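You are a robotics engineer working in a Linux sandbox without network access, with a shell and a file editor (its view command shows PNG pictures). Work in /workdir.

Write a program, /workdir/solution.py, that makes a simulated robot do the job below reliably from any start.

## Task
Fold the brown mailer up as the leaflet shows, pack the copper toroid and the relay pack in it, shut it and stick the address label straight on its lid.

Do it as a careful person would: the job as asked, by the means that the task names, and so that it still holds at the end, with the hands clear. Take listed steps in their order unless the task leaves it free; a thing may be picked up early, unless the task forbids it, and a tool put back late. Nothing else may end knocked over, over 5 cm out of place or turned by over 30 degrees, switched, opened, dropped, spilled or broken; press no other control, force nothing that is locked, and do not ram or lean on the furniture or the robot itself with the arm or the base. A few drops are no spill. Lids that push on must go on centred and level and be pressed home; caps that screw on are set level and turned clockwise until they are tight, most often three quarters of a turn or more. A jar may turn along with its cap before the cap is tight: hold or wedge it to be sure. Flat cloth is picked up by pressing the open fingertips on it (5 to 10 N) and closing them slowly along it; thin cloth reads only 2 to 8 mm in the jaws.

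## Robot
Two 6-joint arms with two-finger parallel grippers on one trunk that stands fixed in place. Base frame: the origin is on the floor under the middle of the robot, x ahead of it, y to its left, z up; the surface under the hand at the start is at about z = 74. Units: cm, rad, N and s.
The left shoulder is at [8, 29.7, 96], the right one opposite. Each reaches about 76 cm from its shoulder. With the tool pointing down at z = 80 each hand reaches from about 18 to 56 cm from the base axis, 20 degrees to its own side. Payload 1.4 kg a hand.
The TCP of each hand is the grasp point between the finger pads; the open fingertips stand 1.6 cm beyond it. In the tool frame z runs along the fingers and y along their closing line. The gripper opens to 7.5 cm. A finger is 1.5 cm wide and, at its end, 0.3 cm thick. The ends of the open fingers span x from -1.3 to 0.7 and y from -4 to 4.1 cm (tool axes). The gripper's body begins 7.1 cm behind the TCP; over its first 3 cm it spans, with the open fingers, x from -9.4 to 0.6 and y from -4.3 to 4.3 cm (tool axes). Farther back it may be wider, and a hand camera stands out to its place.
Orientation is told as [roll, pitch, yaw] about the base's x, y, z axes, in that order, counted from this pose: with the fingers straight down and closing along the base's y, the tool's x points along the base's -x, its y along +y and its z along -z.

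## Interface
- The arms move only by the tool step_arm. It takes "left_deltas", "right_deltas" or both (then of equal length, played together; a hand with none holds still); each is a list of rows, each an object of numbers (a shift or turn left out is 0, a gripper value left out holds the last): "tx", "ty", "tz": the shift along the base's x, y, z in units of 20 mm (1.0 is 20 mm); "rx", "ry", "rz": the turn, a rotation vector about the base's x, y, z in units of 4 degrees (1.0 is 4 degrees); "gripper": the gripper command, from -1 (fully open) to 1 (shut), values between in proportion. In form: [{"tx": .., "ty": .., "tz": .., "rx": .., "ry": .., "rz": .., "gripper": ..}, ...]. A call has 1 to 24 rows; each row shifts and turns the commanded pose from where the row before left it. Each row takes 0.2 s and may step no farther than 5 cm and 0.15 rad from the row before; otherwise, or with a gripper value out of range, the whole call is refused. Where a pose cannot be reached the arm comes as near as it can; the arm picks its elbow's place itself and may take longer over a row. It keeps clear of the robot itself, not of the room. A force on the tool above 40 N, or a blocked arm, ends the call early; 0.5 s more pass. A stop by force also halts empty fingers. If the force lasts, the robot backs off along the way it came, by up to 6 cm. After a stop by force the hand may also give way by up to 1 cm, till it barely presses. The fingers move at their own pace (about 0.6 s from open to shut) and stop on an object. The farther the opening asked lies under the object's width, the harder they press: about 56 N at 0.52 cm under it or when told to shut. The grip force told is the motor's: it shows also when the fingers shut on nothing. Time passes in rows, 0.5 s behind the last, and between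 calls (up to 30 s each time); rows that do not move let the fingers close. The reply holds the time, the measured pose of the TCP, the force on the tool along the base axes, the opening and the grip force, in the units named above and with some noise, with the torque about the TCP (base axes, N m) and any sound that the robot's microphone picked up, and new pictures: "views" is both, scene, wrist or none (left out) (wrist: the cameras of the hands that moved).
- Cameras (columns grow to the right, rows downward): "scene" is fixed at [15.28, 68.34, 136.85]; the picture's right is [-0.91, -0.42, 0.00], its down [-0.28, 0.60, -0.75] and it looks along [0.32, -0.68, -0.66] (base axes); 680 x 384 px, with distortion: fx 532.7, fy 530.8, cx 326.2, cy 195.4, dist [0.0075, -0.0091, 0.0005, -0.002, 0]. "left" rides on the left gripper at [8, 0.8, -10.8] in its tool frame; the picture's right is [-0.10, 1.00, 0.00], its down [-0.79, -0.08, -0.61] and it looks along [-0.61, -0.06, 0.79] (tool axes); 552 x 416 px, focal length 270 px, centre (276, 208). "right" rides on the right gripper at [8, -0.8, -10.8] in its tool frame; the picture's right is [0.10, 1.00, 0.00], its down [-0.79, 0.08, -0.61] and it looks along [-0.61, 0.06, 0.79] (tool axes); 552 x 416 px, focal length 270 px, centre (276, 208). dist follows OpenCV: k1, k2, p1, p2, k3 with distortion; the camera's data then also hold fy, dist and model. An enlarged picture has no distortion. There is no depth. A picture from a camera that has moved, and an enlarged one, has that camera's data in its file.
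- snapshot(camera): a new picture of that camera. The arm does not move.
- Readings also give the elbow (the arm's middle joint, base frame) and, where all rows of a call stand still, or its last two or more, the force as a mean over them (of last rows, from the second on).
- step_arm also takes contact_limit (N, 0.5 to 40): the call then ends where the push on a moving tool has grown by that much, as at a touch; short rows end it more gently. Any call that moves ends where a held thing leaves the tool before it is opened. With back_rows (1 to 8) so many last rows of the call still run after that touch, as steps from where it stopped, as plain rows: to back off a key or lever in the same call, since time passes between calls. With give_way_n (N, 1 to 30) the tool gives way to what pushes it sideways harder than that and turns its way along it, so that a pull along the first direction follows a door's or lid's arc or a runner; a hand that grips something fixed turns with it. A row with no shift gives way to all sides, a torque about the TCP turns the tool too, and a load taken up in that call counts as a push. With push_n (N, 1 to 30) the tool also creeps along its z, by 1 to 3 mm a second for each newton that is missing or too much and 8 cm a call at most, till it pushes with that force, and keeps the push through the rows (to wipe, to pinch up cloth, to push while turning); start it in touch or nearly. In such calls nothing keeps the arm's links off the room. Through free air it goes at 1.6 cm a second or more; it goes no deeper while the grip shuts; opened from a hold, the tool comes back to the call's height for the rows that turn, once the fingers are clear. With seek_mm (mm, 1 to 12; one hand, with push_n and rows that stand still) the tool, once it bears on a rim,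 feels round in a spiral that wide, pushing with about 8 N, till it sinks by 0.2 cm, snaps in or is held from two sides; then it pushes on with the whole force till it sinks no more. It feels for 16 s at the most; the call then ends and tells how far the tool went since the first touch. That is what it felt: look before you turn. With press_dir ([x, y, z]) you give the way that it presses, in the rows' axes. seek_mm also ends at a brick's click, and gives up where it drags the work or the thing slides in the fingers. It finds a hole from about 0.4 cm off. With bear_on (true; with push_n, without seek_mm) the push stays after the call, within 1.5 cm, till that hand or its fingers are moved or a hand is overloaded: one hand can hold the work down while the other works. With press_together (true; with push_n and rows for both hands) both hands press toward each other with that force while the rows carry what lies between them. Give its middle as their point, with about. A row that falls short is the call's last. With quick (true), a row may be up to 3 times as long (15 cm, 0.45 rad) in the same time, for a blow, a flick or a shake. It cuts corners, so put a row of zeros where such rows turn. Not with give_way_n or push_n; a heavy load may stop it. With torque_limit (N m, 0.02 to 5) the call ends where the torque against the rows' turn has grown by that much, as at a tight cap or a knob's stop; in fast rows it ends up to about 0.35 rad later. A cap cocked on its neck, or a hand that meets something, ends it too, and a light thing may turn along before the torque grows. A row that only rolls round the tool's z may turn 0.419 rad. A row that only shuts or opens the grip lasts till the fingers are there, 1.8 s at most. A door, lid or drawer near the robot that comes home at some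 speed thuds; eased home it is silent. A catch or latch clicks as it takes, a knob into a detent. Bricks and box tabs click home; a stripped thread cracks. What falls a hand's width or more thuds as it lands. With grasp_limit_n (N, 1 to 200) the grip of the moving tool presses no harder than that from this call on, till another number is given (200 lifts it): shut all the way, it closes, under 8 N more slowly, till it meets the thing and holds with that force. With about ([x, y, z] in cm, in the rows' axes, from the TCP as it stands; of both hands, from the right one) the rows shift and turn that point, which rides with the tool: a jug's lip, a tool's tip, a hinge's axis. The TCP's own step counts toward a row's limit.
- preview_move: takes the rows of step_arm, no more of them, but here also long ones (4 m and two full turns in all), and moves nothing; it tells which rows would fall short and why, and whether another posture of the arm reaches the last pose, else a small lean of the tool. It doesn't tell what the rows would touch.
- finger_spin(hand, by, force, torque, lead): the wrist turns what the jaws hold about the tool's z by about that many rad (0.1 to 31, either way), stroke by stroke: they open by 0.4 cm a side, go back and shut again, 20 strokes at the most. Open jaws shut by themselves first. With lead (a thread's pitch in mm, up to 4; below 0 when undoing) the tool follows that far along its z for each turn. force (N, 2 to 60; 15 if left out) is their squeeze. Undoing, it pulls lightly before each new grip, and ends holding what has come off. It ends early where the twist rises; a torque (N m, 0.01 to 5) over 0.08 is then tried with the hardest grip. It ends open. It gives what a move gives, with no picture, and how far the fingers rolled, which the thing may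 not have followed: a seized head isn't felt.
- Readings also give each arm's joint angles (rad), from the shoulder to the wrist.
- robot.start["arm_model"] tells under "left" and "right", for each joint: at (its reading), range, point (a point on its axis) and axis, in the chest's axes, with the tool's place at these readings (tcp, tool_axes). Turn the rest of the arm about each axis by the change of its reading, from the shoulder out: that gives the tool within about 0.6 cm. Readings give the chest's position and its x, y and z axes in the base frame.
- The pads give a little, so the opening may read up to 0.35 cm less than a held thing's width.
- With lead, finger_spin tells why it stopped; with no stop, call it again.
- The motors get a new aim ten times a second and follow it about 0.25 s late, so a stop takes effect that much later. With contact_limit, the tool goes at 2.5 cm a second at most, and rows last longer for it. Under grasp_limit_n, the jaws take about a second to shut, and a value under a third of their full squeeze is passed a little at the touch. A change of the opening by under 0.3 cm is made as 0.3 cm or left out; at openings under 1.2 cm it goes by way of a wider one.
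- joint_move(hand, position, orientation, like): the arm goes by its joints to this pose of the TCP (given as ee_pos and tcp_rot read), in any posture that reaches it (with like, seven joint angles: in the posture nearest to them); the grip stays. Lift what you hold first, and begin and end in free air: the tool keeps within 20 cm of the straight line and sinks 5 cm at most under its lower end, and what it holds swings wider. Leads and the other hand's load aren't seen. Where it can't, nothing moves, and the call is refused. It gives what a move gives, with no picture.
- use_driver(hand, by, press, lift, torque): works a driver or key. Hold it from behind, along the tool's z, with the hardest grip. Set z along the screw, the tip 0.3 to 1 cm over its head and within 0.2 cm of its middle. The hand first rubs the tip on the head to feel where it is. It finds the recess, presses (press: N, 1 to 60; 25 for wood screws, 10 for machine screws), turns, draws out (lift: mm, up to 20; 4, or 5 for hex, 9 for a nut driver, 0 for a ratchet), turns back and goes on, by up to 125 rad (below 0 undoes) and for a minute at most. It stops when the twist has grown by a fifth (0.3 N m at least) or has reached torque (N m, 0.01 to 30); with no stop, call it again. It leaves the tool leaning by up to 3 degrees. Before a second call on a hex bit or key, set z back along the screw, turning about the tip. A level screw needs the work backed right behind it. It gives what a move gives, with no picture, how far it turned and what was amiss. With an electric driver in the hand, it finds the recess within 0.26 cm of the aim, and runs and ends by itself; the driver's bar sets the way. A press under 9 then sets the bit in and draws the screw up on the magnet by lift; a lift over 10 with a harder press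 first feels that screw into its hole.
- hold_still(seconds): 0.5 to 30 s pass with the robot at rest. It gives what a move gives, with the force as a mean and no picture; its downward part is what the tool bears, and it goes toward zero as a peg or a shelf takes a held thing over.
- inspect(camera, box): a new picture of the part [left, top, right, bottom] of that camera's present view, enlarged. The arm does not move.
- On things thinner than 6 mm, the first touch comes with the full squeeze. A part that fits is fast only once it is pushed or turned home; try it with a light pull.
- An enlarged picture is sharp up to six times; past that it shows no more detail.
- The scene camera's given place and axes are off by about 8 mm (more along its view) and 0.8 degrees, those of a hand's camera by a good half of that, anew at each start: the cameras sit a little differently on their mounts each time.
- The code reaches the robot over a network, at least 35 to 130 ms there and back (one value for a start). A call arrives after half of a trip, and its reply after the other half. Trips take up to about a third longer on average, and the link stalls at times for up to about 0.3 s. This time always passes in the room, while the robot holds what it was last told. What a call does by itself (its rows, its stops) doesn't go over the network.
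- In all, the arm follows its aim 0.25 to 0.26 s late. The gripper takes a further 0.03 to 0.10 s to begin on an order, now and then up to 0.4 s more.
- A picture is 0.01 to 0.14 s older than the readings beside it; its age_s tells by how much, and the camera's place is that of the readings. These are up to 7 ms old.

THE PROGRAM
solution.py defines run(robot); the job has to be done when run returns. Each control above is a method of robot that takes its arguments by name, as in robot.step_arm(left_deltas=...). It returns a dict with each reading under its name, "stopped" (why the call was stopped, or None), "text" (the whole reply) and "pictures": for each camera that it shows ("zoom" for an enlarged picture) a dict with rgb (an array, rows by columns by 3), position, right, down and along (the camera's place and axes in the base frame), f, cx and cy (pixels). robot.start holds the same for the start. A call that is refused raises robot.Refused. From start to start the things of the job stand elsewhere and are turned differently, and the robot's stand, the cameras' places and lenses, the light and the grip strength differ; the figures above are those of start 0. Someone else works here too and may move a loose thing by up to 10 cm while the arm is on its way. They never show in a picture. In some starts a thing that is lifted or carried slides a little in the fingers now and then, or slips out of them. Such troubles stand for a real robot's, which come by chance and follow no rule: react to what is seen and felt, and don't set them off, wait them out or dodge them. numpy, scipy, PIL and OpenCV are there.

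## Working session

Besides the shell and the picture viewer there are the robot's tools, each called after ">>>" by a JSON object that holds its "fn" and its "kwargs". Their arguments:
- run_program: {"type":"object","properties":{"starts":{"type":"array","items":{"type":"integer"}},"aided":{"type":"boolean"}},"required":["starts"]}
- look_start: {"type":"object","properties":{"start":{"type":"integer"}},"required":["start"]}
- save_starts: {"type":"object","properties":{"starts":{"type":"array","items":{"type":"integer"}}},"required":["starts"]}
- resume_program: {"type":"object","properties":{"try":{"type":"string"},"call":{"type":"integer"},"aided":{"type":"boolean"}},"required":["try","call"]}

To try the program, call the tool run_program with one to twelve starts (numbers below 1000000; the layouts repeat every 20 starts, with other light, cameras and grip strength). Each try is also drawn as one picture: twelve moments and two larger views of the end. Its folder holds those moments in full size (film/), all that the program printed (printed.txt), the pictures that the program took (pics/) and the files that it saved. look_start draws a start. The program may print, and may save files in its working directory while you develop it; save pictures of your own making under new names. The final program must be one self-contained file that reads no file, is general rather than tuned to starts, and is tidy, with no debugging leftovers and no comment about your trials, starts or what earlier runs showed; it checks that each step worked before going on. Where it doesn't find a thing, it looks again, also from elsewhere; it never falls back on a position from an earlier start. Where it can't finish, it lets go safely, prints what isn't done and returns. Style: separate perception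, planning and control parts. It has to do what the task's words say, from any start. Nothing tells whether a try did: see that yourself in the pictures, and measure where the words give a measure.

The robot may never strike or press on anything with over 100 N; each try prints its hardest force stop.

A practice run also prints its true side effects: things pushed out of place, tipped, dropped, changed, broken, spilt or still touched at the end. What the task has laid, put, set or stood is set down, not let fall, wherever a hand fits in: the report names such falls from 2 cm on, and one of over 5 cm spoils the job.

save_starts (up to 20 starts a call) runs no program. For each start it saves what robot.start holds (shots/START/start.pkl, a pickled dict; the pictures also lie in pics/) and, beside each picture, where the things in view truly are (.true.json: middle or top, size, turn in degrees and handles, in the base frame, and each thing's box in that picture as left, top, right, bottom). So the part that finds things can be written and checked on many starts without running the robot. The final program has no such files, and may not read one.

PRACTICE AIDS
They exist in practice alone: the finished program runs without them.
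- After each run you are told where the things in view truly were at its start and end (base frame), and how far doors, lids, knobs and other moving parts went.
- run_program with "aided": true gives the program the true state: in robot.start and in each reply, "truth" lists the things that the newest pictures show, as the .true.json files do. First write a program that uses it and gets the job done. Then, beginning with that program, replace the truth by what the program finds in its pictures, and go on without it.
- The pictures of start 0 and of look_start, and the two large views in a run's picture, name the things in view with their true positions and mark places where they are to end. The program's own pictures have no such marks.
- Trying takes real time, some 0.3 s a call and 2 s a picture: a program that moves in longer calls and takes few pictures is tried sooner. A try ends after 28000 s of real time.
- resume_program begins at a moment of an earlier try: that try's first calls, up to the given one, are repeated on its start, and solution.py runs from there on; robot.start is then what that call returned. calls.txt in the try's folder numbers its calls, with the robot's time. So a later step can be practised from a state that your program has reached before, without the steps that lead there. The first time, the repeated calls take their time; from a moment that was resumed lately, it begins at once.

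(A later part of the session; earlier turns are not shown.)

>>> {"fn": "run_program", "kwargs": {"starts": [43,45,54,55,58,63,65,74], "aided": true}}

```text
start 43: the program ran to its end; ended at 157 s after 138 calls; force stops 0; side effects: none; picture: runs/131_start43/film.png
truly, at the start (base frame, cm): brown mailer middle [33.1, -7.2, 74.1], turned -93.0 degrees; copper toroid middle [49.9, 7.8, 74.8], turned 71.0 degrees; brown mailer inside top [33.5, -7.2, 74.3], turned -93.0 degrees; relay pack middle [60.4, 19.8, 74.8], turned -178.0 degrees; address label middle [42.9, -42.1, 81.6], turned -123.0 degrees; brown mailer right wall top middle [32.4, -22.0, 74.1], turned to -0.0 degrees (shut 90.0, open 0.0); brown mailer right inner wall middle [32.2, -25.0, 74.1], turned to 0.0 degrees (shut 90.0, open 0.0); brown mailer right outer wall middle [32.5, -18.9, 74.1], turned to -0.0 degrees (shut 90.0, open 0.0); brown mailer right front ear middle [25.4, -17.3, 74.1], turned to -0.0 degrees (shut 90.0, open 0.0); brown mailer right back ear middle [39.8, -18.0, 74.1], turned to 0.0 degrees (shut 90.0, open 0.0); brown mailer right lid wing middle [47.1, -17.7, 74.1], turned to 0.0 degrees (shut 90.0, open 0.0); brown mailer front wall middle [25.8, -6.8, 74.1], turned to -0.0 degrees (shut 90.0, open 0.0); brown mailer back wall middle [40.5, -7.6, 74.1], turned to -0.0 degrees (shut 90.0, open 0.0); brown mailer lid middle [47.7, -8.0, 74.1], turned to -0.0 degrees (shut 90.0, open 0.0); label feeder middle [47.6, -45.3, 77.7], turned -123.0 degrees; brown mailer left front ear middle [26.5, 3.6, 74.1], turned to -0.0 degrees (shut 90.0, open 0.0)
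truly, at the end (base frame, cm): brown mailer middle [33.1, -6.9, 74.2], turned -93.0 degrees; copper toroid middle [49.9, 7.8, 74.8], turned 71.0 degrees; brown mailer inside top [33.5, -7.0, 74.3], turned -93.0 degrees; relay pack middle [60.4, 19.8, 74.8], turned -178.0 degrees; address label middle [42.9, -42.1, 81.6], turned -123.0 degrees; brown mailer front wall middle [25.9, -6.6, 75.0], turned to 18.1 degrees (shut 90.0, open 0.0); brown mailer right front ear middle [25.5, -17.0, 75.0], turned to 0.0 degrees (shut 90.0, open 0.0); brown mailer right outer wall middle [32.5, -18.6, 74.2], turned to 0.4 degrees (shut 90.0, open 0.0); brown mailer right wall top middle [32.3, -21.7, 74.2], turned to -0.1 degrees (shut 90.0, open 0.0); brown mailer left front ear middle [26.6, 3.9, 75.0], turned to 0.0 degrees (shut 90.0, open 0.0); brown mailer back wall middle [40.4, -7.3, 74.2], turned to -0.0 degrees (shut 90.0, open 0.0); brown mailer right back ear middle [39.7, -17.7, 74.2], turned to 0.0 degrees (shut 90.0, open 0.0); brown mailer right inner wall middle [32.1, -24.7, 74.2], turned to -0.0 degrees (shut 90.0, open 0.0); brown mailer left outer wall middle [33.7, 4.7, 74.2], turned to 0.2 degrees (shut 90.0, open 0.0); brown mailer left wall top middle [33.8, 7.8, 74.2], turned to -0.1 degrees (shut 90.0, open 0.0); brown mailer left back ear middle [40.8, 3.1, 74.2], turned to 0.1 degrees (shut 90.0, open 0.0)
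truly, parts that move: brown mailer right wall top turns from 90 (shut) to 0 (open) degrees: -0 at the start, -0.1 to -0 on the way, -0.1 at the end; brown mailer right inner wall turns from 90 (shut) to 0 (open) degrees: 0 at the start, 0 to 0 on the way, -0 at the end; brown mailer right outer wall turns from 90 (shut) to 0 (open) degrees: -0 at the start, -0 to 1 on the way, 0.4 at the end; brown mailer right front ear turns from 90 (shut) to 0 (open) degrees: -0 at the start, -0 to -0 on the way, 0 at the end; brown mailer right back ear turns from 90 (shut) to 0 (open) degrees: 0 at the start, 0 to 0 on the way, 0 at the end; brown mailer right lid wing turns from 90 (shut) to 0 (open) degrees: 0 at the start, 0 to 0 on the way, 0 at the end; brown mailer front wall turns from 90 (shut) to 0 (open) degrees: -0 at the start, -0 to 41.2 on the way, 18.1 at the end; brown mailer back wall turns from 90 (shut) to 0 (open) degrees: -0 at the start, -0 to 0.1 on the way, -0 at the end

start 45: the program ran to its end; ended at 149 s after 141 calls; force stops 0; side effects: order front is still touched; picture: runs/131_start45/film.png
truly, at the start (base frame, cm): brown mailer middle [42.9, 6.6, 74.1], turned -85.0 degrees; copper toroid middle [46.2, 35.8, 74.8], turned 150.0 degrees; brown mailer inside top [43.3, 6.7, 74.3], turned -85.0 degrees; relay pack middle [58.9, 34.9, 74.8], turned 101.0 degrees; address label middle [47.5, -33.1, 81.6], turned -98.0 degrees; brown mailer right front ear middle [36.8, -4.5, 74.1], turned to -0.0 degrees (shut 90.0, open 0.0); brown mailer right wall top middle [44.3, -8.1, 74.1], turned to -0.0 degrees (shut 90.0, open 0.0); brown mailer right outer wall middle [44.0, -5.0, 74.1], turned to -0.0 degrees (shut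 90.0, open 0.0); brown mailer right inner wall middle [44.6, -11.1, 74.1], turned to -0.0 degrees (shut 90.0, open 0.0); brown mailer front wall middle [35.6, 5.9, 74.1], turned to 0.0 degrees (shut 90.0, open 0.0); brown mailer right back ear middle [51.1, -3.1, 74.1], turned to 0.0 degrees (shut 90.0, open 0.0); brown mailer back wall middle [50.3, 7.3, 74.1], turned to -0.0 degrees (shut 90.0, open 0.0); brown mailer left front ear middle [34.8, 16.3, 74.1], turned to -0.0 degrees (shut 90.0, open 0.0); brown mailer right lid wing middle [58.3, -1.6, 74.1], turned to 0.0 degrees (shut 90.0, open 0.0); brown mailer left outer wall middle [41.8, 18.2, 74.1], turned to -0.0 degrees (shut 90.0, open 0.0); brown mailer lid middle [57.4, 8.0, 74.1], turned to -0.0 degrees (shut 90.0, open 0.0)
truly, at the end (base frame, cm): brown mailer middle [43.6, 6.6, 74.1], turned -85.0 degrees; copper toroid middle [46.2, 35.8, 74.8], turned 150.0 degrees; brown mailer inside top [44.0, 6.6, 74.3], turned -85.0 degrees; relay pack middle [58.9, 34.9, 74.8], turned 101.0 degrees; address label middle [47.5, -33.1, 81.6], turned -98.0 degrees; brown mailer front wall middle [36.9, 6.0, 75.8], turned to 37.5 degrees (shut 90.0, open 0.0); brown mailer left front ear middle [36.1, 16.4, 75.8], turned to 0.0 degrees (shut 90.0, open 0.0); brown mailer left outer wall middle [42.6, 18.2, 74.2], turned to 0.8 degrees (shut 90.0, open 0.0); brown mailer left wall top middle [42.3, 21.3, 74.2], turned to -0.0 degrees (shut 90.0, open 0.0); brown mailer right front ear middle [38.0, -4.4, 75.8], turned to 0.0 degrees (shut 90.0, open 0.0); brown mailer back wall middle [51.0, 7.2, 74.2], turned to 0.1 degrees (shut 90.0, open 0.0); brown mailer left back ear middle [49.9, 17.6, 74.2], turned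 to 0.0 degrees (shut 90.0, open 0.0); brown mailer left inner wall middle [42.0, 24.3, 74.3], turned to -0.0 degrees (shut 90.0, open 0.0); brown mailer right outer wall middle [44.7, -5.0, 74.2], turned to 0.3 degrees (shut 90.0, open 0.0); brown mailer right wall top middle [45.0, -8.2, 74.2], turned to -0.0 degrees (shut 90.0, open 0.0); brown mailer right back ear middle [51.7, -3.2, 74.2], turned to 0.0 degrees (shut 90.0, open 0.0)
truly, parts that move: brown mailer right front ear turns from 90 (shut) to 0 (open) degrees: -0 at the start, -0 to -0 on the way, 0 at the end; brown mailer right wall top turns from 90 (shut) to 0 (open) degrees: -0 at the start, -0 to -0 on the way, -0 at the end; brown mailer right outer wall turns from 90 (shut) to 0 (open) degrees: -0 at the start, -0 to 0.3 on the way, 0.3 at the end; brown mailer right inner wall turns from 90 (shut) to 0 (open) degrees: -0 at the start, -0 to -0 on the way, -0 at the end; brown mailer front wall turns from 90 (shut) to 0 (open) degrees: 0 at the start, 0 to 37.5 on the way, 37.5 at the end; brown mailer right back ear turns from 90 (shut) to 0 (open) degrees: 0 at the start, 0 to 0.1 on the way, 0 at the end; brown mailer back wall turns from 90 (shut) to 0 (open) degrees: -0 at the start, -0 to 0.1 on the way, 0.1 at the end; brown mailer left front ear turns from 90 (shut) to 0 (open) degrees: -0 at the start, -0 to -0 on the way, 0 at the end

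start 54: the program ran to its end; ended at 148 s after 135 calls; force stops 0; side effects: none; picture: runs/131_start54/film.png
truly, at the start (base frame, cm): brown mailer middle [38.2, 2.4, 74.1], turned -85.0 degrees; copper toroid middle [48.5, 26.3, 74.8], turned 20.0 degrees; brown mailer inside top [38.6, 2.4, 74.3], turned -85.0 degrees; relay pack middle [32.5, 27.2, 74.8], turned -124.0 degrees; address label middle [57.9, -29.0, 81.6], turned -109.0 degrees; brown mailer right front ear middle [32.0, -8.7, 74.1], turned to -0.0 degrees (shut 90.0, open 0.0); brown mailer right outer wall middle [39.3, -9.2, 74.1], turned to -0.0 degrees (shut 90.0, open 0.0); brown mailer right wall top middle [39.5, -12.4, 74.1], turned to -0.0 degrees (shut 90.0, open 0.0); brown mailer right inner wall middle [39.8, -15.4, 74.1], turned to -0.0 degrees (shut 90.0, open 0.0); brown mailer front wall middle [31.0, 1.7, 74.1], turned to 0.0 degrees (shut 90.0, open 0.0); brown mailer right back ear middle [46.3, -7.4, 74.1], turned to 0.0 degrees (shut 90.0, open 0.0); brown mailer left front ear middle [30.2, 12.1, 74.1], turned to -0.0 degrees (shut 90.0, open 0.0); brown mailer left wall top middle [36.9, 17.1, 74.1], turned to -0.0 degrees (shut 90.0, open 0.0); brown mailer left inner wall middle [36.7, 20.1, 74.1], turned to -0.0 degrees (shut 90.0, open 0.0); brown mailer left outer wall middle [37.2, 14.0, 74.1], turned to -0.0 degrees (shut 90.0, open 0.0); brown mailer back wall middle [45.6, 3.0, 74.1], turned to -0.0 degrees (shut 90.0, open 0.0)
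truly, at the end (base frame, cm): brown mailer middle [39.2, 3.0, 74.2], turned -86.0 degrees; copper toroid middle [48.5, 26.3, 74.8], turned 20.0 degrees; brown mailer inside top [39.6, 3.0, 74.3], turned -86.0 degrees; relay pack middle [32.5, 27.2, 74.8], turned -124.0 degrees; address label middle [57.9, -29.0, 81.6], turned -109.0 degrees; brown mailer front wall middle [32.0, 2.5, 74.5], turned to 7.6 degrees (shut 90.0, open 0.0); brown mailer left front ear middle [31.4, 12.9, 74.5], turned to 0.1 degrees (shut 90.0, open 0.0); brown mailer left outer wall middle [38.4, 14.6, 74.2], turned to 0.2 degrees (shut 90.0, open 0.0); brown mailer left wall top middle [38.2, 17.7, 74.2], turned to -0.0 degrees (shut 90.0, open 0.0); brown mailer right front ear middle [32.8, -8.0, 74.5], turned to 0.2 degrees (shut 90.0, open 0.0); brown mailer back wall middle [46.6, 3.5, 74.2], turned to -0.0 degrees (shut 90.0, open 0.0); brown mailer left back ear middle [45.7, 13.9, 74.2], turned to 0.4 degrees (shut 90.0, open 0.0); brown mailer left inner wall middle [38.0, 20.8, 74.2], turned to -0.0 degrees (shut 90.0, open 0.0); brown mailer right outer wall middle [40.1, -8.6, 74.2], turned to 0.3 degrees (shut 90.0, open 0.0); brown mailer right wall top middle [40.3, -11.8, 74.2], turned to -0.1 degrees (shut 90.0, open 0.0); brown mailer right back ear middle [47.2, -6.9, 74.2], turned to 0.2 degrees (shut 90.0, open 0.0)
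truly, parts that move: brown mailer right front ear turns from 90 (shut) to 0 (open) degrees: -0 at the start, -0 to 0.2 on the way, 0.2 at the end; brown mailer right outer wall turns from 90 (shut) to 0 (open) degrees: -0 at the start, -0 to 0.6 on the way, 0.3 at the end; brown mailer right wall top turns from 90 (shut) to 0 (open) degrees: -0 at the start, -0.1 to -0 on the way, -0.1 at the end; brown mailer right inner wall turns from 90 (shut) to 0 (open) degrees: -0 at the start, -0 to -0 on the way, -0 at the end; brown mailer front wall turns from 90 (shut) to 0 (open) degrees: 0 at the start, 0 to 22.6 on the way, 7.6 at the end; brown mailer right back ear turns from 90 (shut) to 0 (open) degrees: 0 at the start, 0 to 0.2 on the way, 0.2 at the end; brown mailer left front ear turns from 90 (shut) to 0 (open) degrees: -0 at the start, -0 to 0.1 on the way, 0.1 at the end; brown mailer left wall top turns from 90 (shut) to 0 (open) degrees: -0 at the start, -0 to -0 on the way, -0 at the end

start 55: the program ran to its end; ended at 159 s after 154 calls; force stops 0; side effects: none; picture: runs/131_start55/film.png
truly, at the start (base frame, cm): brown mailer middle [34.5, -11.0, 74.1], turned -91.0 degrees; copper toroid middle [55.3, 6.2, 74.8], turned -60.0 degrees; brown mailer inside top [34.9, -11.0, 74.3], turned -91.0 degrees; relay pack middle [46.5, 23.6, 74.8], turned 26.0 degrees; address label middle [54.0, -36.1, 81.6], turned -58.0 degrees; brown mailer left inner wall middle [34.7, 6.9, 74.1], turned to -0.0 degrees (shut 90.0, open 0.0); brown mailer left wall top middle [34.7, 3.8, 74.1], turned to -0.0 degrees (shut 90.0, open 0.0); brown mailer left outer wall middle [34.6, 0.7, 74.1], turned to -0.0 degrees (shut 90.0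, open 0.0); brown mailer left front ear middle [27.4, -0.4, 74.1], turned to -0.0 degrees (shut 90.0, open 0.0); brown mailer front wall middle [27.1, -10.9, 74.1], turned to 0.0 degrees (shut 90.0, open 0.0); brown mailer right front ear middle [27.1, -21.3, 74.1], turned to -0.0 degrees (shut 90.0, open 0.0); brown mailer left back ear middle [41.8, -0.7, 74.1], turned to 0.0 degrees (shut 90.0, open 0.0); brown mailer right outer wall middle [34.3, -22.6, 74.1], turned to -0.0 degrees (shut 90.0, open 0.0); brown mailer right wall top middle [34.2, -25.8, 74.1], turned to -0.0 degrees (shut 90.0, open 0.0); brown mailer back wall middle [41.8, -11.1, 74.1], turned to -0.0 degrees (shut 90.0, open 0.0); brown mailer right back ear middle [41.5, -21.5, 74.1], turned to 0.0 degrees (shut 90.0, open 0.0)
truly, at the end (base frame, cm): brown mailer middle [36.6, -10.9, 74.2], turned -90.0 degrees; copper toroid middle [55.3, 6.2, 74.8], turned -60.0 degrees; brown mailer inside top [37.0, -10.9, 74.3], turned -90.0 degrees; relay pack middle [46.5, 23.6, 74.8], turned 26.0 degrees; address label middle [54.0, -36.1, 81.6], turned -58.0 degrees; brown mailer front wall middle [29.6, -10.9, 75.4], turned to 27.8 degrees (shut 90.0, open 0.0); brown mailer right front ear middle [29.7, -21.3, 75.4], turned to 0.1 degrees (shut 90.0, open 0.0); brown mailer right outer wall middle [36.6, -22.5, 74.2], turned to 0.6 degrees (shut 90.0, open 0.0); brown mailer right wall top middle [36.6, -25.6, 74.2], turned to -0.1 degrees (shut 90.0, open 0.0); brown mailer back wall middle [43.9, -10.8, 74.2], turned to 0.0 degrees (shut 90.0, open 0.0); brown mailer left front ear middle [29.7, -0.4, 75.4], turned to 0.2 degrees (shut 90.0, open 0.0); brown mailer right back ear middle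 [43.8, -21.3, 74.2], turned to 0.3 degrees (shut 90.0, open 0.0); brown mailer right inner wall middle [36.6, -28.7, 74.2], turned to -0.1 degrees (shut 90.0, open 0.0); brown mailer left outer wall middle [36.5, 0.8, 74.2], turned to 0.4 degrees (shut 90.0, open 0.0); brown mailer left back ear middle [43.7, -0.4, 74.2], turned to 0.0 degrees (shut 90.0, open 0.0); brown mailer left wall top middle [36.5, 3.9, 74.2], turned to -0.1 degrees (shut 90.0, open 0.0)
truly, parts that move: brown mailer left inner wall turns from 90 (shut) to 0 (open) degrees: -0 at the start, -0 to -0 on the way, -0 at the end; brown mailer left wall top turns from 90 (shut) to 0 (open) degrees: -0 at the start, -0.1 to -0 on the way, -0.1 at the end; brown mailer left outer wall turns from 90 (shut) to 0 (open) degrees: -0 at the start, -0 to 0.5 on the way, 0.4 at the end; brown mailer left front ear turns from 90 (shut) to 0 (open) degrees: -0 at the start, -0 to 0.2 on the way, 0.2 at the end; brown mailer front wall turns from 90 (shut) to 0 (open) degrees: 0 at the start, 0 to 55.7 on the way, 27.8 at the end; brown mailer right front ear turns from 90 (shut) to 0 (open) degrees: -0 at the start, -0 to 0.1 on the way, 0.1 at the end; brown mailer left back ear turns from 90 (shut) to 0 (open) degrees: 0 at the start, 0 to 0 on the way, 0 at the end; brown mailer right outer wall turns from 90 (shut) to 0 (open) degrees: -0 at the start, -0 to 1 on the way, 0.6 at the end

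start 58: the program ran to its end; ended at 122 s after 102 calls; force stops 0; side effects: none; picture: runs/131_start58/film.png
truly, at the start (base frame, cm): brown mailer middle [43.3, 4.7, 74.1], turned -78.0 degrees; copper toroid middle [66.2, 42.3, 74.8], turned -167.0 degrees; brown mailer inside top [43.7, 4.7, 74.3], turned -78.0 degrees; relay pack middle [69.3, 26.0, 74.8], turned -130.0 degrees; address label middle [59.8, -31.3, 81.6], turned -67.0 degrees; brown mailer right front ear middle [38.5, -7.1, 74.1], turned to -0.0 degrees (shut 90.0, open 0.0); brown mailer front wall middle [36.2, 3.1, 74.1], turned to 0.0 degrees (shut 90.0, open 0.0); brown mailer right outer wall middle [45.8, -6.7, 74.1], turned to -0.0 degrees (shut 90.0, open 0.0); brown mailer right wall top middle [46.5, -9.8, 74.1], turned to -0.0 degrees (shut 90.0, open 0.0); brown mailer left front ear middle [34.0, 13.3, 74.1], turned to -0.0 degrees (shut 90.0, open 0.0); brown mailer right inner wall middle [47.1, -12.8, 74.1], turned to -0.0 degrees (shut 90.0, open 0.0); brown mailer left wall top middle [40.1, 19.1, 74.1], turned to -0.0 degrees (shut 90.0, open 0.0); brown mailer left inner wall middle [39.5, 22.1, 74.1], turned to -0.0 degrees (shut 90.0, open 0.0); brown mailer left outer wall middle [40.8, 16.0, 74.1], turned to -0.0 degrees (shut 90.0, open 0.0); brown mailer right back ear middle [52.6, -4.0, 74.1], turned to 0.0 degrees (shut 90.0, open 0.0); brown mailer left back ear middle [48.1, 16.4, 74.1], turned to 0.0 degrees (shut 90.0, open 0.0)
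truly, at the end (base frame, cm): brown mailer middle [44.3, 6.1, 74.2], turned -80.0 degrees; copper toroid middle [66.2, 42.3, 74.8], turned -167.0 degrees; brown mailer inside top [44.7, 6.1, 74.3], turned -80.0 degrees; relay pack middle [69.3, 26.0, 74.8], turned -130.0 degrees; address label middle [59.8, -31.3, 81.6], turned -67.0 degrees; brown mailer front wall middle [37.1, 4.8, 74.2], turned to 0.1 degrees (shut 90.0, open 0.0); brown mailer left front ear middle [35.4, 15.1, 74.2], turned to 0.4 degrees (shut 90.0, open 0.0); brown mailer left outer wall middle [42.2, 17.5, 74.2], turned to 0.1 degrees (shut 90.0, open 0.0); brown mailer right front ear middle [39.0, -5.5, 74.2], turned to 0.5 degrees (shut 90.0, open 0.0); brown mailer left wall top middle [41.7, 20.6, 74.2], turned to -0.0 degrees (shut 90.0, open 0.0); brown mailer back wall middle [51.5, 7.3, 74.2], turned to -0.1 degrees (shut 90.0, open 0.0); brown mailer right outer wall middle [46.3, -5.4, 74.2], turned to 0.1 degrees (shut 90.0, open 0.0); brown mailer left inner wall middle [41.1, 23.6, 74.2], turned to -0.0 degrees (shut 90.0, open 0.0); brown mailer left back ear middle [49.5, 17.6, 74.2], turned to 0.0 degrees (shut 90.0, open 0.0); brown mailer right wall top middle [46.8, -8.5, 74.2], turned to -0.0 degrees (shut 90.0, open 0.0); brown mailer right back ear middle [53.2, -3.0, 74.2], turned to 0.4 degrees (shut 90.0, open 0.0)
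truly, parts that move: brown mailer right front ear turns from 90 (shut) to 0 (open) degrees: -0 at the start, -0 to 0.5 on the way, 0.5 at the end; brown mailer front wall turns from 90 (shut) to 0 (open) degrees: 0 at the start, 0 to 10.6 on the way, 0.1 at the end; brown mailer right outer wall turns from 90 (shut) to 0 (open) degrees: -0 at the start, -0 to 0.3 on the way, 0.1 at the end; brown mailer right wall top turns from 90 (shut) to 0 (open) degrees: -0 at the start, -0 to -0 on the way, -0 at the end; brown mailer left front ear turns from 90 (shut) to 0 (open) degrees: -0 at the start, -0 to 0.4 on the way, 0.4 at the end; brown mailer right inner wall turns from 90 (shut) to 0 (open) degrees: -0 at the start, -0 to -0 on the way, -0 at the end; brown mailer left wall top turns from 90 (shut) to 0 (open) degrees: -0 at the start, -0 to -0 on the way, -0 at the end; brown mailer left inner wall turns from 90 (shut) to 0 (open) degrees: -0 at the start, -0 to -0 on the way, -0 at the end

start 63: the program ran to its end; ended at 126 s after 109 calls; force stops 0; side effects: none; picture: runs/131_start63/film.png
truly, at the start (base frame, cm): brown mailer middle [33.1, -7.2, 74.1], turned -93.0 degrees; copper toroid middle [49.9, 7.8, 74.8], turned 72.0 degrees; brown mailer inside top [33.5, -7.2, 74.3], turned -93.0 degrees; relay pack middle [60.4, 19.8, 74.8], turned -178.0 degrees; address label middle [42.9, -42.1, 81.6], turned -123.0 degrees; brown mailer right front ear middle [25.4, -17.3, 74.1], turned to -0.0 degrees (shut 90.0, open 0.0); brown mailer right outer wall middle [32.5, -18.8, 74.1], turned to -0.0 degrees (shut 90.0, open 0.0); brown mailer front wall middle [25.8, -6.8, 74.1], turned to -0.0 degrees (shut 90.0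, open 0.0); brown mailer right wall top middle [32.4, -22.0, 74.1], turned to -0.0 degrees (shut 90.0, open 0.0); brown mailer right back ear middle [39.8, -18.0, 74.1], turned to 0.0 degrees (shut 90.0, open 0.0); brown mailer right inner wall middle [32.2, -25.0, 74.1], turned to 0.0 degrees (shut 90.0, open 0.0); brown mailer back wall middle [40.5, -7.6, 74.1], turned to -0.0 degrees (shut 90.0, open 0.0); brown mailer left front ear middle [26.5, 3.6, 74.1], turned to -0.0 degrees (shut 90.0, open 0.0); brown mailer right lid wing middle [47.1, -17.6, 74.1], turned to 0.0 degrees (shut 90.0, open 0.0); brown mailer left outer wall middle [33.7, 4.4, 74.1], turned to -0.0 degrees (shut 90.0, open 0.0); brown mailer lid middle [47.7, -8.0, 74.1], turned to -0.0 degrees (shut 90.0, open 0.0)
truly, at the end (base frame, cm): brown mailer middle [33.7, -6.5, 74.1], turned -95.0 degrees; copper toroid middle [49.9, 7.8, 74.8], turned 72.0 degrees; brown mailer inside top [34.1, -6.6, 74.3], turned -95.0 degrees; relay pack middle [60.4, 19.8, 74.8], turned -178.0 degrees; address label middle [42.9, -42.1, 81.6], turned -123.0 degrees; brown mailer front wall middle [26.4, -6.0, 74.2], turned to 0.9 degrees (shut 90.0, open 0.0); brown mailer left front ear middle [27.3, 4.5, 74.2], turned to 0.7 degrees (shut 90.0, open 0.0); brown mailer left outer wall middle [34.6, 5.1, 74.2], turned to 0.4 degrees (shut 90.0, open 0.0); brown mailer back wall middle [41.0, -7.1, 74.1], turned to -0.0 degrees (shut 90.0, open 0.0); brown mailer left wall top middle [34.8, 8.2, 74.2], turned to -0.1 degrees (shut 90.0, open 0.0); brown mailer right front ear middle [25.7, -16.4, 74.2], turned to 0.3 degrees (shut 90.0, open 0.0); brown mailer left back ear middle [41.7, 3.3, 74.2],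 turned to 0.0 degrees (shut 90.0, open 0.0); brown mailer right outer wall middle [32.7, -18.1, 74.2], turned to 0.0 degrees (shut 90.0, open 0.0); brown mailer left inner wall middle [35.1, 11.2, 74.2], turned to -0.1 degrees (shut 90.0, open 0.0); brown mailer right back ear middle [40.0, -17.5, 74.2], turned to 0.3 degrees (shut 90.0, open 0.0); brown mailer right wall top middle [32.5, -21.3, 74.2], turned to -0.0 degrees (shut 90.0, open 0.0)
truly, parts that move: brown mailer right front ear turns from 90 (shut) to 0 (open) degrees: -0 at the start, -0 to 0.3 on the way, 0.3 at the end; brown mailer right outer wall turns from 90 (shut) to 0 (open) degrees: -0 at the start, -0 to 0.5 on the way, 0 at the end; brown mailer front wall turns from 90 (shut) to 0 (open) degrees: -0 at the start, -0 to 14 on the way, 0.9 at the end; brown mailer right wall top turns from 90 (shut) to 0 (open) degrees: -0 at the start, -0 to -0 on the way, -0 at the end; brown mailer right back ear turns from 90 (shut) to 0 (open) degrees: 0 at the start, 0 to 0.3 on the way, 0.3 at the end; brown mailer right inner wall turns from 90 (shut) to 0 (open) degrees: 0 at the start, 0 to 0 on the way, 0 at the end; brown mailer back wall turns from 90 (shut) to 0 (open) degrees: -0 at the start, -0.1 to 0.1 on the way, -0 at the end; brown mailer left front ear turns from 90 (shut) to 0 (open) degrees: -0 at the start, -0 to 0.7 on the way, 0.7 at the end

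start 65: the program ran to its end; ended at 122 s after 102 calls; force stops 0; side effects: none; picture: runs/131_start65/film.png
truly, at the start (base frame, cm): brown mailer middle [42.9, 6.6, 74.1], turned -85.0 degrees; copper toroid middle [46.2, 35.8, 74.8], turned 150.0 degrees; brown mailer inside top [43.3, 6.7, 74.3], turned -85.0 degrees; relay pack middle [58.9, 34.9, 74.8], turned 101.0 degrees; address label middle [47.5, -33.1, 81.6], turned -98.0 degrees; brown mailer right front ear middle [36.8, -4.5, 74.1], turned to -0.0 degrees (shut 90.0, open 0.0); brown mailer front wall middle [35.6, 5.9, 74.1], turned to 0.0 degrees (shut 90.0, open 0.0); brown mailer right outer wall middle [44.0, -5.0, 74.1], turned to -0.0 degrees (shut 90.0, open 0.0); brown mailer right wall top middle [44.3, -8.1, 74.1], turned to -0.0 degrees (shut 90.0, open 0.0); brown mailer right inner wall middle [44.6, -11.1, 74.1], turned to -0.0 degrees (shut 90.0, open 0.0); brown mailer left front ear middle [34.8, 16.3, 74.1], turned to -0.0 degrees (shut 90.0, open 0.0); brown mailer right back ear middle [51.1, -3.1, 74.1], turned to 0.0 degrees (shut 90.0, open 0.0); brown mailer back wall middle [50.3, 7.3, 74.1], turned to -0.0 degrees (shut 90.0, open 0.0); brown mailer left outer wall middle [41.8, 18.2, 74.1], turned to -0.0 degrees (shut 90.0, open 0.0); brown mailer left wall top middle [41.5, 21.4, 74.1], turned to -0.0 degrees (shut 90.0, open 0.0); brown mailer left back ear middle [49.1, 17.7, 74.1], turned to 0.0 degrees (shut 90.0, open 0.0)
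truly, at the end (base frame, cm): brown mailer middle [44.0, 7.3, 74.2], turned -88.0 degrees; copper toroid middle [46.2, 35.8, 74.8], turned 150.0 degrees; brown mailer inside top [44.4, 7.3, 74.3], turned -88.0 degrees; relay pack middle [58.9, 34.9, 74.8], turned 101.0 degrees; address label middle [47.5, -33.1, 81.6], turned -98.0 degrees; brown mailer left front ear middle [36.5, 17.5, 74.2], turned to 0.4 degrees (shut 90.0, open 0.0); brown mailer front wall middle [36.7, 7.0, 74.2], turned to 0.6 degrees (shut 90.0, open 0.0); brown mailer left outer wall middle [43.6, 18.9, 74.2], turned to 0.1 degrees (shut 90.0, open 0.0); brown mailer left wall top middle [43.5, 22.1, 74.2], turned to -0.0 degrees (shut 90.0, open 0.0); brown mailer left inner wall middle [43.4, 25.1, 74.2], turned to -0.0 degrees (shut 90.0, open 0.0); brown mailer left back ear middle [50.8, 18.0, 74.2], turned to 0.4 degrees (shut 90.0, open 0.0); brown mailer back wall middle [51.4, 7.6, 74.2], turned to -0.0 degrees (shut 90.0, open 0.0); brown mailer right front ear middle [37.2, -3.4, 74.2], turned to 0.4 degrees (shut 90.0, open 0.0); brown mailer right outer wall middle [44.4, -4.3, 74.2], turned to 0.1 degrees (shut 90.0, open 0.0); brown mailer left lid wing middle [58.2, 17.5, 74.2], turned to 0.0 degrees (shut 90.0, open 0.0); brown mailer right back ear middle [51.6, -2.9, 74.2], turned to 0.1 degrees (shut 90.0, open 0.0)
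truly, parts that move: brown mailer right front ear turns from 90 (shut) to 0 (open) degrees: -0 at the start, -0 to 0.4 on the way, 0.4 at the end; brown mailer front wall turns from 90 (shut) to 0 (open) degrees: 0 at the start, 0 to 10.9 on the way, 0.6 at the end; brown mailer right outer wall turns from 90 (shut) to 0 (open) degrees: -0 at the start, -0 to 0.2 on the way, 0.1 at the end; brown mailer right wall top turns from 90 (shut) to 0 (open) degrees: -0 at the start, -0 to -0 on the way, -0 at the end; brown mailer right inner wall turns from 90 (shut) to 0 (open) degrees: -0 at the start, -0 to -0 on the way, -0 at the end; brown mailer left front ear turns from 90 (shut) to 0 (open) degrees: -0 at the start, -0 to 0.4 on the way, 0.4 at the end; brown mailer right back ear turns from 90 (shut) to 0 (open) degrees: 0 at the start, 0 to 0.1 on the way, 0.1 at the end; brown mailer back wall turns from 90 (shut) to 0 (open) degrees: -0 at the start, -0 to -0 on the way, -0 at the end

start 74: the program ran to its end; ended at 118 s after 102 calls; force stops 0; side effects: none; picture: runs/131_start74/film.png
truly, at the start (base frame, cm): brown mailer middle [38.2, 2.4, 74.1], turned -85.0 degrees; copper toroid middle [48.5, 26.3, 74.8], turned 20.0 degrees; brown mailer inside top [38.6, 2.4, 74.3], turned -85.0 degrees; relay pack middle [32.5, 27.2, 74.8], turned -124.0 degrees; address label middle [57.9, -29.0, 81.6], turned -109.0 degrees; brown mailer right front ear middle [32.0, -8.6, 74.1], turned to -0.0 degrees (shut 90.0, open 0.0); brown mailer left inner wall middle [36.7, 20.2, 74.1], turned to -0.0 degrees (shut 90.0, open 0.0); brown mailer left wall top middle [36.9, 17.1, 74.1], turned to -0.0 degrees (shut 90.0, open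 0.0); brown mailer left outer wall middle [37.2, 14.0, 74.1], turned to -0.0 degrees (shut 90.0, open 0.0); brown mailer right outer wall middle [39.3, -9.2, 74.1], turned to -0.0 degrees (shut 90.0, open 0.0); brown mailer right wall top middle [39.6, -12.3, 74.1], turned to -0.0 degrees (shut 90.0, open 0.0); brown mailer left front ear middle [30.2, 12.2, 74.1], turned to -0.0 degrees (shut 90.0, open 0.0); brown mailer right inner wall middle [39.8, -15.4, 74.1], turned to -0.0 degrees (shut 90.0, open 0.0); brown mailer left back ear middle [44.5, 13.4, 74.1], turned to 0.0 degrees (shut 90.0, open 0.0); brown mailer front wall middle [31.0, 1.7, 74.1], turned to 0.0 degrees (shut 90.0, open 0.0); brown mailer right back ear middle [46.3, -7.4, 74.1], turned to 0.0 degrees (shut 90.0, open 0.0)
truly, at the end (base frame, cm): brown mailer middle [39.8, 2.7, 74.2], turned -87.0 degrees; copper toroid middle [48.5, 26.3, 74.8], turned 20.0 degrees; brown mailer inside top [40.2, 2.8, 74.3], turned -87.0 degrees; relay pack middle [32.5, 27.2, 74.8], turned -124.0 degrees; address label middle [57.9, -29.0, 81.6], turned -109.0 degrees; brown mailer front wall middle [32.5, 2.3, 74.2], turned to 0.2 degrees (shut 90.0, open 0.0); brown mailer left front ear middle [32.0, 12.8, 74.2], turned to 0.3 degrees (shut 90.0, open 0.0); brown mailer left outer wall middle [39.2, 14.4, 74.2], turned to 0.1 degrees (shut 90.0, open 0.0); brown mailer right front ear middle [33.2, -8.1, 74.2], turned to 0.2 degrees (shut 90.0, open 0.0); brown mailer left wall top middle [39.0, 17.5, 74.2], turned to -0.1 degrees (shut 90.0, open 0.0); brown mailer back wall middle [47.1, 3.1, 74.2], turned to -0.1 degrees (shut 90.0, open 0.0); brown mailer right outer wall middle [40.4, -8.9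, 74.2], turned to 0.1 degrees (shut 90.0, open 0.0); brown mailer left back ear middle [46.4, 13.6, 74.2], turned to 0.1 degrees (shut 90.0, open 0.0); brown mailer left inner wall middle [38.8, 20.5, 74.2], turned to -0.0 degrees (shut 90.0, open 0.0); brown mailer right wall top middle [40.6, -12.0, 74.2], turned to -0.0 degrees (shut 90.0, open 0.0); brown mailer right back ear middle [47.5, -7.3, 74.2], turned to 0.1 degrees (shut 90.0, open 0.0)
truly, parts that move: brown mailer right front ear turns from 90 (shut) to 0 (open) degrees: -0 at the start, -0 to 0.2 on the way, 0.2 at the end; brown mailer left inner wall turns from 90 (shut) to 0 (open) degrees: -0 at the start, -0 to -0 on the way, -0 at the end; brown mailer left wall top turns from 90 (shut) to 0 (open) degrees: -0 at the start, -0.1 to -0 on the way, -0.1 at the end; brown mailer left outer wall turns from 90 (shut) to 0 (open) degrees: -0 at the start, -0 to 0.4 on the way, 0.1 at the end; brown mailer right outer wall turns from 90 (shut) to 0 (open) degrees: -0 at the start, -0 to 0.2 on the way, 0.1 at the end; brown mailer right wall top turns from 90 (shut) to 0 (open) degrees: -0 at the start, -0 to -0 on the way, -0 at the end; brown mailer left front ear turns from 90 (shut) to 0 (open) degrees: -0 at the start, -0 to 0.3 on the way, 0.3 at the end; brown mailer right inner wall turns from 90 (shut) to 0 (open) degrees: -0 at the start, -0 to -0 on the way, -0 at the end
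```

```bash
cd /workdir && for s in 43 45 54 55; do echo == $s; sed -n '/^plan/,$p' runs/131_start$s/out.txt | grep -v "^   \[" | awk '/^   r/{printf "%s/%s/%s/%s  ", $0~/^   r /?$2:substr($1,2), $0~/^   r /?$6:$5, $0~/^   r /?$8:$7, $0~/^   r /?$10:$9; next} {printf "\n%s\n   ", $0}' | cut -c1-260; done; echo; sed -n '/^plan/,$p' runs/131_start43/out.txt | head -24
```

```text
== 43

plan right 33.0 [0.  0.  1.6] [ 3.5  -4.55  0.07]
   
trial grip 8 press 19 from -0.0 caught 6.85 gf 7.0
   3/4.1/6.83/6.9  6/8.1/6.83/5.4  9/11.7/6.81/4.6  12/0.0/5.52/0.1  15/0.0/3.36/0.0  
trial grip 13 press 19 from 0.1 caught 6.97 gf 15.4
   3/3.6/6.97/14.8  6/7.6/6.95/14.0  9/11.5/6.92/12.0  12/15.3/6.90/10.5  15/18.9/6.85/8.6  18/22.4/6.67/8.0  21/6.0/4.16/0.0  
trial grip 20 press 19 from 6.0 caught 6.49 gf 16.6
   3/10.7/5.87/10.0  6/14.0/5.29/16.5  9/17.1/5.29/16.7  12/20.1/5.29/16.0  15/23.3/5.29/16.5  18/26.2/5.29/16.4  21/29.2/5.29/16.8  24/32.7/5.22/16.0  27/35.3/5.22/15.8  30/38.2/5.20/17.3  33/41.2/5.20/16.7  
trial grip 30 press 19 from 17.3 caught 6.10 gf 8.0
   3/22.0/5.13/27.8  6/25.2/5.11/27.2  9/30.5/4.60/24.1  
== 45

plan left 33.0 [0.  0.  1.6] [-3.5  -4.55  0.07]
   
trial grip 13 press 19 from 0.0 caught 6.86 gf 9.7
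   3/3.1/6.86/8.8  6/7.2/6.83/8.7  9/11.0/6.71/9.5  12/14.7/6.67/8.2  15/1.1/4.99/0.1  
trial grip 20 press 19 from 1.1 caught 6.71 gf 17.2
   3/4.9/6.24/16.8  6/8.8/5.85/16.8  9/12.3/5.30/15.8  12/15.0/5.30/17.8  15/18.1/5.30/17.3  18/20.6/5.26/16.8  21/23.8/5.26/16.3  24/26.7/5.26/17.5  27/29.7/5.23/17.3  30/33.0/5.23/16.5  33/36.0/5.23/15.4  
left 20 trouble out of the left arm's reach
   
     trouble: front=13 ['open_pinch', 'play', 'play', 'course']
   
trial grip 30 press 19 from 13.1 caught 6.04 gf 4.6
   3/20.5/4.41/19.9  
trial grip 8 press 19 from 11.9 caught 6.47 gf 11.0
   3/15.0/6.44/10.4  6/18.8/6.40/8.2  9/22.5/6.40/6.5  12/26.1/6.36/5.2  15/25.5/5.23/16.3  18/28.6/5.26/5.1  21/31.6/5.26/6.5  24/34.8/5.23/6.0  27/37.4/5.23/5.7  
left 8 trouble out of the left arm's reach
   
     trouble: front=37 ['play', 'play', 'course']
   
== 54

plan left 33.0 [0.  0.  1.6] [-3.5  -4.55  0.07]
   
trial grip 20 press 19 from 0.0 caught 6.94 gf 16.5
   3/4.9/6.38/16.7  6/8.1/5.66/7.5  9/10.6/5.26/17.6  12/13.6/5.25/16.8  15/16.4/5.25/16.9  18/19.5/5.25/17.3  21/22.6/5.25/17.2  24/4.0/0.21/0.0  
trial grip 30 press 19 from 4.9 caught 6.24 gf 14.4
   3/7.3/5.22/27.7  6/10.3/5.22/27.4  9/13.4/5.22/27.5  12/3.2/2.53/0.0  
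trial grip 8 press 19 from 4.9 caught 6.83 gf 10.7
   3/8.8/6.82/9.7  6/12.8/6.78/8.1  9/16.5/6.77/6.9  12/19.9/6.74/5.9  15/6.8/5.63/0.0  18/6.8/3.39/0.1  
trial grip 13 press 19 from 6.8 caught 6.66 gf 14.0
   3/10.4/6.64/13.2  6/14.6/6.62/11.7  9/18.0/6.59/10.1  12/21.4/6.58/8.6  15/7.6/4.69/0.0  
== 55

plan right 33.0 [0.  0.  1.6] [ 3.5  -4.55  0.07]
   
trial grip 30 press 19 from 0.0 caught 6.23 gf 14.0
   3/6.6/4.71/25.2  
trial grip 8 press 19 from 0.0 caught 7.13 gf 10.2
   3/3.8/7.11/10.4  6/8.0/7.08/9.2  9/11.9/7.06/8.4  12/15.7/7.04/7.1  15/19.5/7.02/4.4  18/23.2/6.97/9.8  21/26.9/6.92/6.8  24/30.4/6.88/4.4  27/34.1/6.79/7.7  30/37.9/6.74/4.2  33/41.5/6.62/5.7  
trial grip 13 press 19 from 16.8 caught 6.95 gf 12.9
   3/20.3/6.90/11.0  6/25.0/6.85/8.2  9/28.6/6.72/9.8  12/32.2/6.55/9.0  15/35.8/6.39/9.2  18/38.9/6.21/7.7  21/36.3/5.24/11.5  24/39.1/5.20/8.3  27/42.5/5.20/8.9  30/45.0/5.17/8.6  33/48.0/5.17/8.2  
trial grip 20 press 19 from 21.8 caught 6.76 gf 15.3
   3/25.8/5.98/6.1  6/28.5/5.17/15.0  9/31.5/5.15/15.9  12/34.7/5.13/16.2  15/37.4/5.11/15.4  18/40.3/5.11/15.7  21/43.7/5.01/15.6  24/46.7/5.01/15.8  27/49.9/5.01/16.1  30/52.7/5.01/16.2  33/55.7/5.01/16.3  

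plan right 33.0 [0.  0.  1.6] [ 3.5  -4.55  0.07]
trial grip 8 press 19 from -0.0 caught 6.85 gf 7.0
   r 3 read  2.7 front  4.1 w 6.83 gf  6.9 f [ 2.53 -3.62 17.9 ] stand [ 3.32 -3.07  0.23]
   r 6 read  5.8 front  8.1 w 6.83 gf  5.4 f [ 1.45 -4.16 18.  ] stand [ 3.32 -3.01  0.2 ]
   r 9 read  8.7 front 11.7 w 6.81 gf  4.6 f [ 2.16 -4.54 18.3 ] stand [ 3.3  -2.99  0.2 ]
   r12 read 11.5 front  0.0 w 5.52 gf  0.1 f [ 2.46 -1.52 15.6 ] stand [ 3.14 -2.57  0.1 ]
   r15 read 13.1 front  0.0 w 3.36 gf  0.0 f [ 2.27 -2.03 15.5 ] stand [ 2.88 -2.01 -0.16]
trial grip 13 press 19 from 0.1 caught 6.97 gf 15.4
   r 3 read  2.4 front  3.6 w 6.97 gf 14.8 f [ 2.79 -3.03 17.2 ] stand [ 3.33 -3.01  0.22]
   r 6 read  5.5 front  7.6 w 6.95 gf 14.0 f [ 1.93 -4.45 18.4 ] stand [ 3.3  -2.97  0.23]
   r 9 read  8.5 front 11.5 w 6.92 gf 12.0 f [ 2.54 -4.63 17.9 ] stand [ 3.31 -2.91  0.22]
   r12 read 11.4 front 15.3 w 6.90 gf 10.5 f [ 3.13 -4.12 17.5 ] stand [ 3.29 -2.89  0.21]
   r15 read 14.3 front 18.9 w 6.85 gf  8.6 f [ 3.31 -3.71 15.9 ] stand [ 3.27 -2.85  0.2 ]
   r18 read 17.5 front 22.4 w 6.67 gf  8.0 f [ 1.52 -4.06 17.  ] stand [ 3.24 -2.9   0.16]
   r21 read 20.0 front  6.0 w 4.16 gf  0.0 f [ 2.56 -1.93 12.4 ] stand [ 2.93 -2.45 -0.23]
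trial grip 20 press 19 from 6.0 caught 6.49 gf 16.6
   r 3 read  4.5 front 10.7 w 5.87 gf 10.0 f [ 2.19 -2.64 15.9 ] stand [ 3.08 -3.61  0.23]
   r 6 read  8.3 front 14.0 w 5.29 gf 16.5 f [ 2.91 -3.32 17.  ] stand [ 3.09 -3.81  0.12]
   r 9 read 11.4 front 17.1 w 5.29 gf 16.7 f [ 0.92 -3.68 17.  ] stand [ 3.05 -3.8   0.08]
   r12 read 14.3 front 20.1 w 5.29 gf 16.0 f [ 1.01 -3.38 17.1 ] stand [ 3.07 -3.76  0.01]
   r15 read 17.5 front 23.3 w 5.29 gf 16.5 f [ 1.03 -4.08 17.3 ] stand [ 3.05 -3.73 -0.05]
   r18 read 20.4 front 26.2 w 5.29 gf 16.4 f [ 2.06 -5.04 16.  ] stand [ 3.01 -3.71 -0.08]
   r21 read 23.2 front 29.2 w 5.29 gf 16.8 f [ 3.69 -5.89 16.3 ] stand [ 2.99 -3.68 -0.15]
   r24 read 26.4 front 32.7 w 5.22 gf 16.0 f [ 2.69 -5.92 14.7 ] stand [ 3.   -3.69 -0.17]
```

```bash
cd /workdir && for s in 58 63 65 74; do echo == $s; sed -n '/^plan/,$p' runs/131_start$s/out.txt | grep -v "^   \[" | awk '/^   r/{printf "%s/%s/%s/%s  ", $0~/^   r /?$2:substr($1,2), $0~/^   r /?$6:$5, $0~/^   r /?$8:$7, $0~/^   r /?$10:$9; next} /^trial/{printf "\n%s :: ", $0}' | cut -c1-200; echo; done; grep -h -A2 -E "out of reach|stopped in" runs/130_start*/out.txt | grep -E "^   \[|trouble:" | cut -c1-200 | sed 's/hand out of reach, approached as far as the arm can//' | head -70
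```

```text
== 58

trial grip 8 press 13 from 0.0 caught 6.79 gf 5.8 :: 3/3.9/6.77/5.4  6/7.2/6.50/8.1  9/10.6/6.47/6.5  12/0.1/5.13/0.1  15/0.1/3.04/0.3  
trial grip 13 press 13 from 0.3 caught 6.58 gf 8.2 :: 3/3.4/5.68/4.8  6/6.9/5.24/13.4  9/9.6/5.24/13.7  12/0.1/3.87/0.0  
trial grip 20 press 13 from 0.3 caught 6.55 gf 14.8 :: 3/0.9/5.51/0.0  6/0.2/3.06/0.2  
trial grip 30 press 13 from 0.2 caught 6.03 gf 4.0 :: 3/0.1/3.76/0.4  

== 63

trial grip 13 press 13 from -0.0 caught 6.89 gf 10.5 :: 3/3.4/6.87/9.4  6/7.3/6.85/8.3  9/0.0/5.40/0.1  12/0.1/2.39/0.3  
trial grip 20 press 13 from 0.1 caught 6.08 gf 5.8 :: 3/0.1/4.75/0.0  
trial grip 30 press 13 from 0.2 caught 6.05 gf 3.7 :: 3/0.1/3.85/0.0  
trial grip 8 press 13 from 0.0 caught 6.80 gf 9.6 :: 3/3.6/6.79/9.0  6/7.2/6.78/8.3  9/10.5/6.76/7.6  12/14.0/6.73/6.1  15/0.8/5.26/0.0  18/0.8/3.09/0.2  

== 65

trial grip 20 press 13 from 0.0 caught 6.07 gf 4.8 :: 3/0.1/3.19/0.4  
trial grip 30 press 13 from 0.1 caught 6.14 gf 9.1 :: 3/0.1/3.37/0.0  
trial grip 8 press 13 from 0.1 caught 7.04 gf 7.4 :: 3/3.1/7.04/6.6  6/7.2/7.02/5.7  9/10.9/7.00/4.9  12/0.1/4.73/0.0  
trial grip 13 press 13 from 0.2 caught 6.38 gf 7.9 :: 3/3.9/6.36/7.7  6/0.6/4.82/0.2  

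== 74

trial grip 30 press 13 from 0.0 caught 6.11 gf 6.7 :: 3/0.1/3.87/0.3  
trial grip 8 press 13 from 0.1 caught 6.99 gf 8.2 :: 3/3.9/6.99/7.3  6/7.7/6.97/7.0  9/11.3/6.94/5.2  12/0.1/5.33/0.0  15/0.1/3.51/0.0  
trial grip 13 press 13 from 0.2 caught 6.79 gf 8.6 :: 3/4.5/5.85/7.8  6/0.1/3.90/0.2  
trial grip 20 press 13 from 0.2 caught 6.34 gf 13.4 :: 3/0.0/4.91/0.0  

   [260] left : row 1 (row 1: the arm would meet the robot's body; s
     trouble:  ['fold_front', 'pinch', 'catch_edge', 'play', 'play', 'send']
   [312] left : row 1 (row 1: the arm would meet the robot's body; s
     trouble: front=9 ['fold_front', 'pinch', 'catch_edge', 'play', 'play', 'send']
   [100] stopped in row 3 (right hand): the arm was blocked (hand on something outside); the commanded pose is now the 
     trouble:  ['fold_front', 'stroke', 'prepare', '<lambda>', '_', 'move', 'slide', 'play', 'send']
   [190] left : row 1 (row 1: the arm would meet the robot's body; s
     trouble: front=3 ['fold_front', 'pinch', 'catch_edge', 'play', 'play', 'send']
   [192] stopped in row 2 (left hand): the force on the tool passed its limit at 40 N (the readings are from after the 
   [244] stopped in row 5 (right hand): the force on the tool passed its limit at 40 N (the readings are from after the
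     trouble: front=4 ['fold_front', 'pinch', 'catch_edge', 'play', 'play', 'send']
   [115] left : row 1 (row 1: the arm would meet the robot's body; s
     trouble:  ['fold_front', 'pinch', 'catch_edge', 'play', 'play', 'send']
   [133] left : row 1 (row 1: the arm would meet the robot's body; s
     trouble:  ['fold_front', 'pinch', 'catch_edge', 'play', 'play', 'send']
   [152] stopped in row 3 (left hand): the arm was blocked (hand on something outside); the commanded pose is now the m
     trouble:  ['fold_front', 'stroke', 'prepare', '<lambda>', '_', 'move', 'slide', 'play', 'send']
   [188] left : row 5 (row 5: the arm would meet the robot's body; s
     trouble: front=5 ['fold_front', 'pinch', 'catch_edge', 'stand_on', 'play', 'play', 'send']
   [206] left : row 1 (row 1: the arm would meet the robot's body; s
     trouble: front=5 ['fold_front', 'pinch', 'catch_edge', 'play', 'play', 'send']
   [223] left : row 1 (row 1: the arm would meet the robot's body; s
     trouble: front=5 ['fold_front', 'pinch', 'catch_edge', 'play', 'play', 'send']
   [247] left : row 1 (row 1: the arm would meet the robot's body; s
     trouble: front=3 ['fold_front', 'pinch', 'catch_edge', 'play', 'play', 'send']
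   [249] left : row 4 (row 4: the arm would meet the robot's body; s
   [249] stopped in row 4 (left hand): the arm was blocked (arm near the robot's body); the commanded pose is now the m
   [101] left : row 1 (row 1: the arm would meet the robot's body; s
     trouble:  ['fold_front', 'pinch', 'catch_edge', 'play', 'play', 'send']
   [169] left : row 1 (row 1: the arm would meet the robot's body; s
     trouble: front=3 ['fold_front', 'pinch', 'catch_edge', 'play', 'play', 'send']
   [259] left : row 1 (row 1: the arm would meet the robot's body; s
     trouble: front=6 ['fold_front', 'pinch', 'catch_edge', 'play', 'play', 'send']
   [131] left : row 1 (row 1: the arm would meet the robot's body; s
     trouble:  ['fold_front', 'pinch', 'catch_edge', 'play', 'play', 'send']
   [133] stopped in row 1 (left hand): the force on the tool passed its limit at 40 N (the readings are from after the 
   [167] left : row 1 (row 1: the arm would meet the robot's body; s
     trouble: front=15 ['fold_front', 'pinch', 'catch_edge', 'play', 'play', 'send']
   [98] stopped in row 11 (left hand): the force on the tool passed its limit at 40 N (the readings are from after the
     trouble:  ['fold_front', 'stroke', 'prepare', '<lambda>', '_', 'move', 'slide', 'play', 'send']
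   [117] stopped in row 3 (right hand): the arm was blocked (hand on something outside); the commanded pose is now the 
     trouble:  ['fold_front', 'stroke', 'prepare', '<lambda>', '_', 'move', 'slide', 'play', 'send']
   [231] stopped in row 4 (left hand): the force on the tool passed its limit at 40 N (the readings are from after the 
     trouble:  ['fold_front', 'pinch', 'catch_edge', 'play', 'play', 'send']
   [112] stopped in row 12 (left hand): the held thing left the tool; the commanded pose is now the measured one
     trouble:  ['clear_the_way', 'transfer', 'carry']
```

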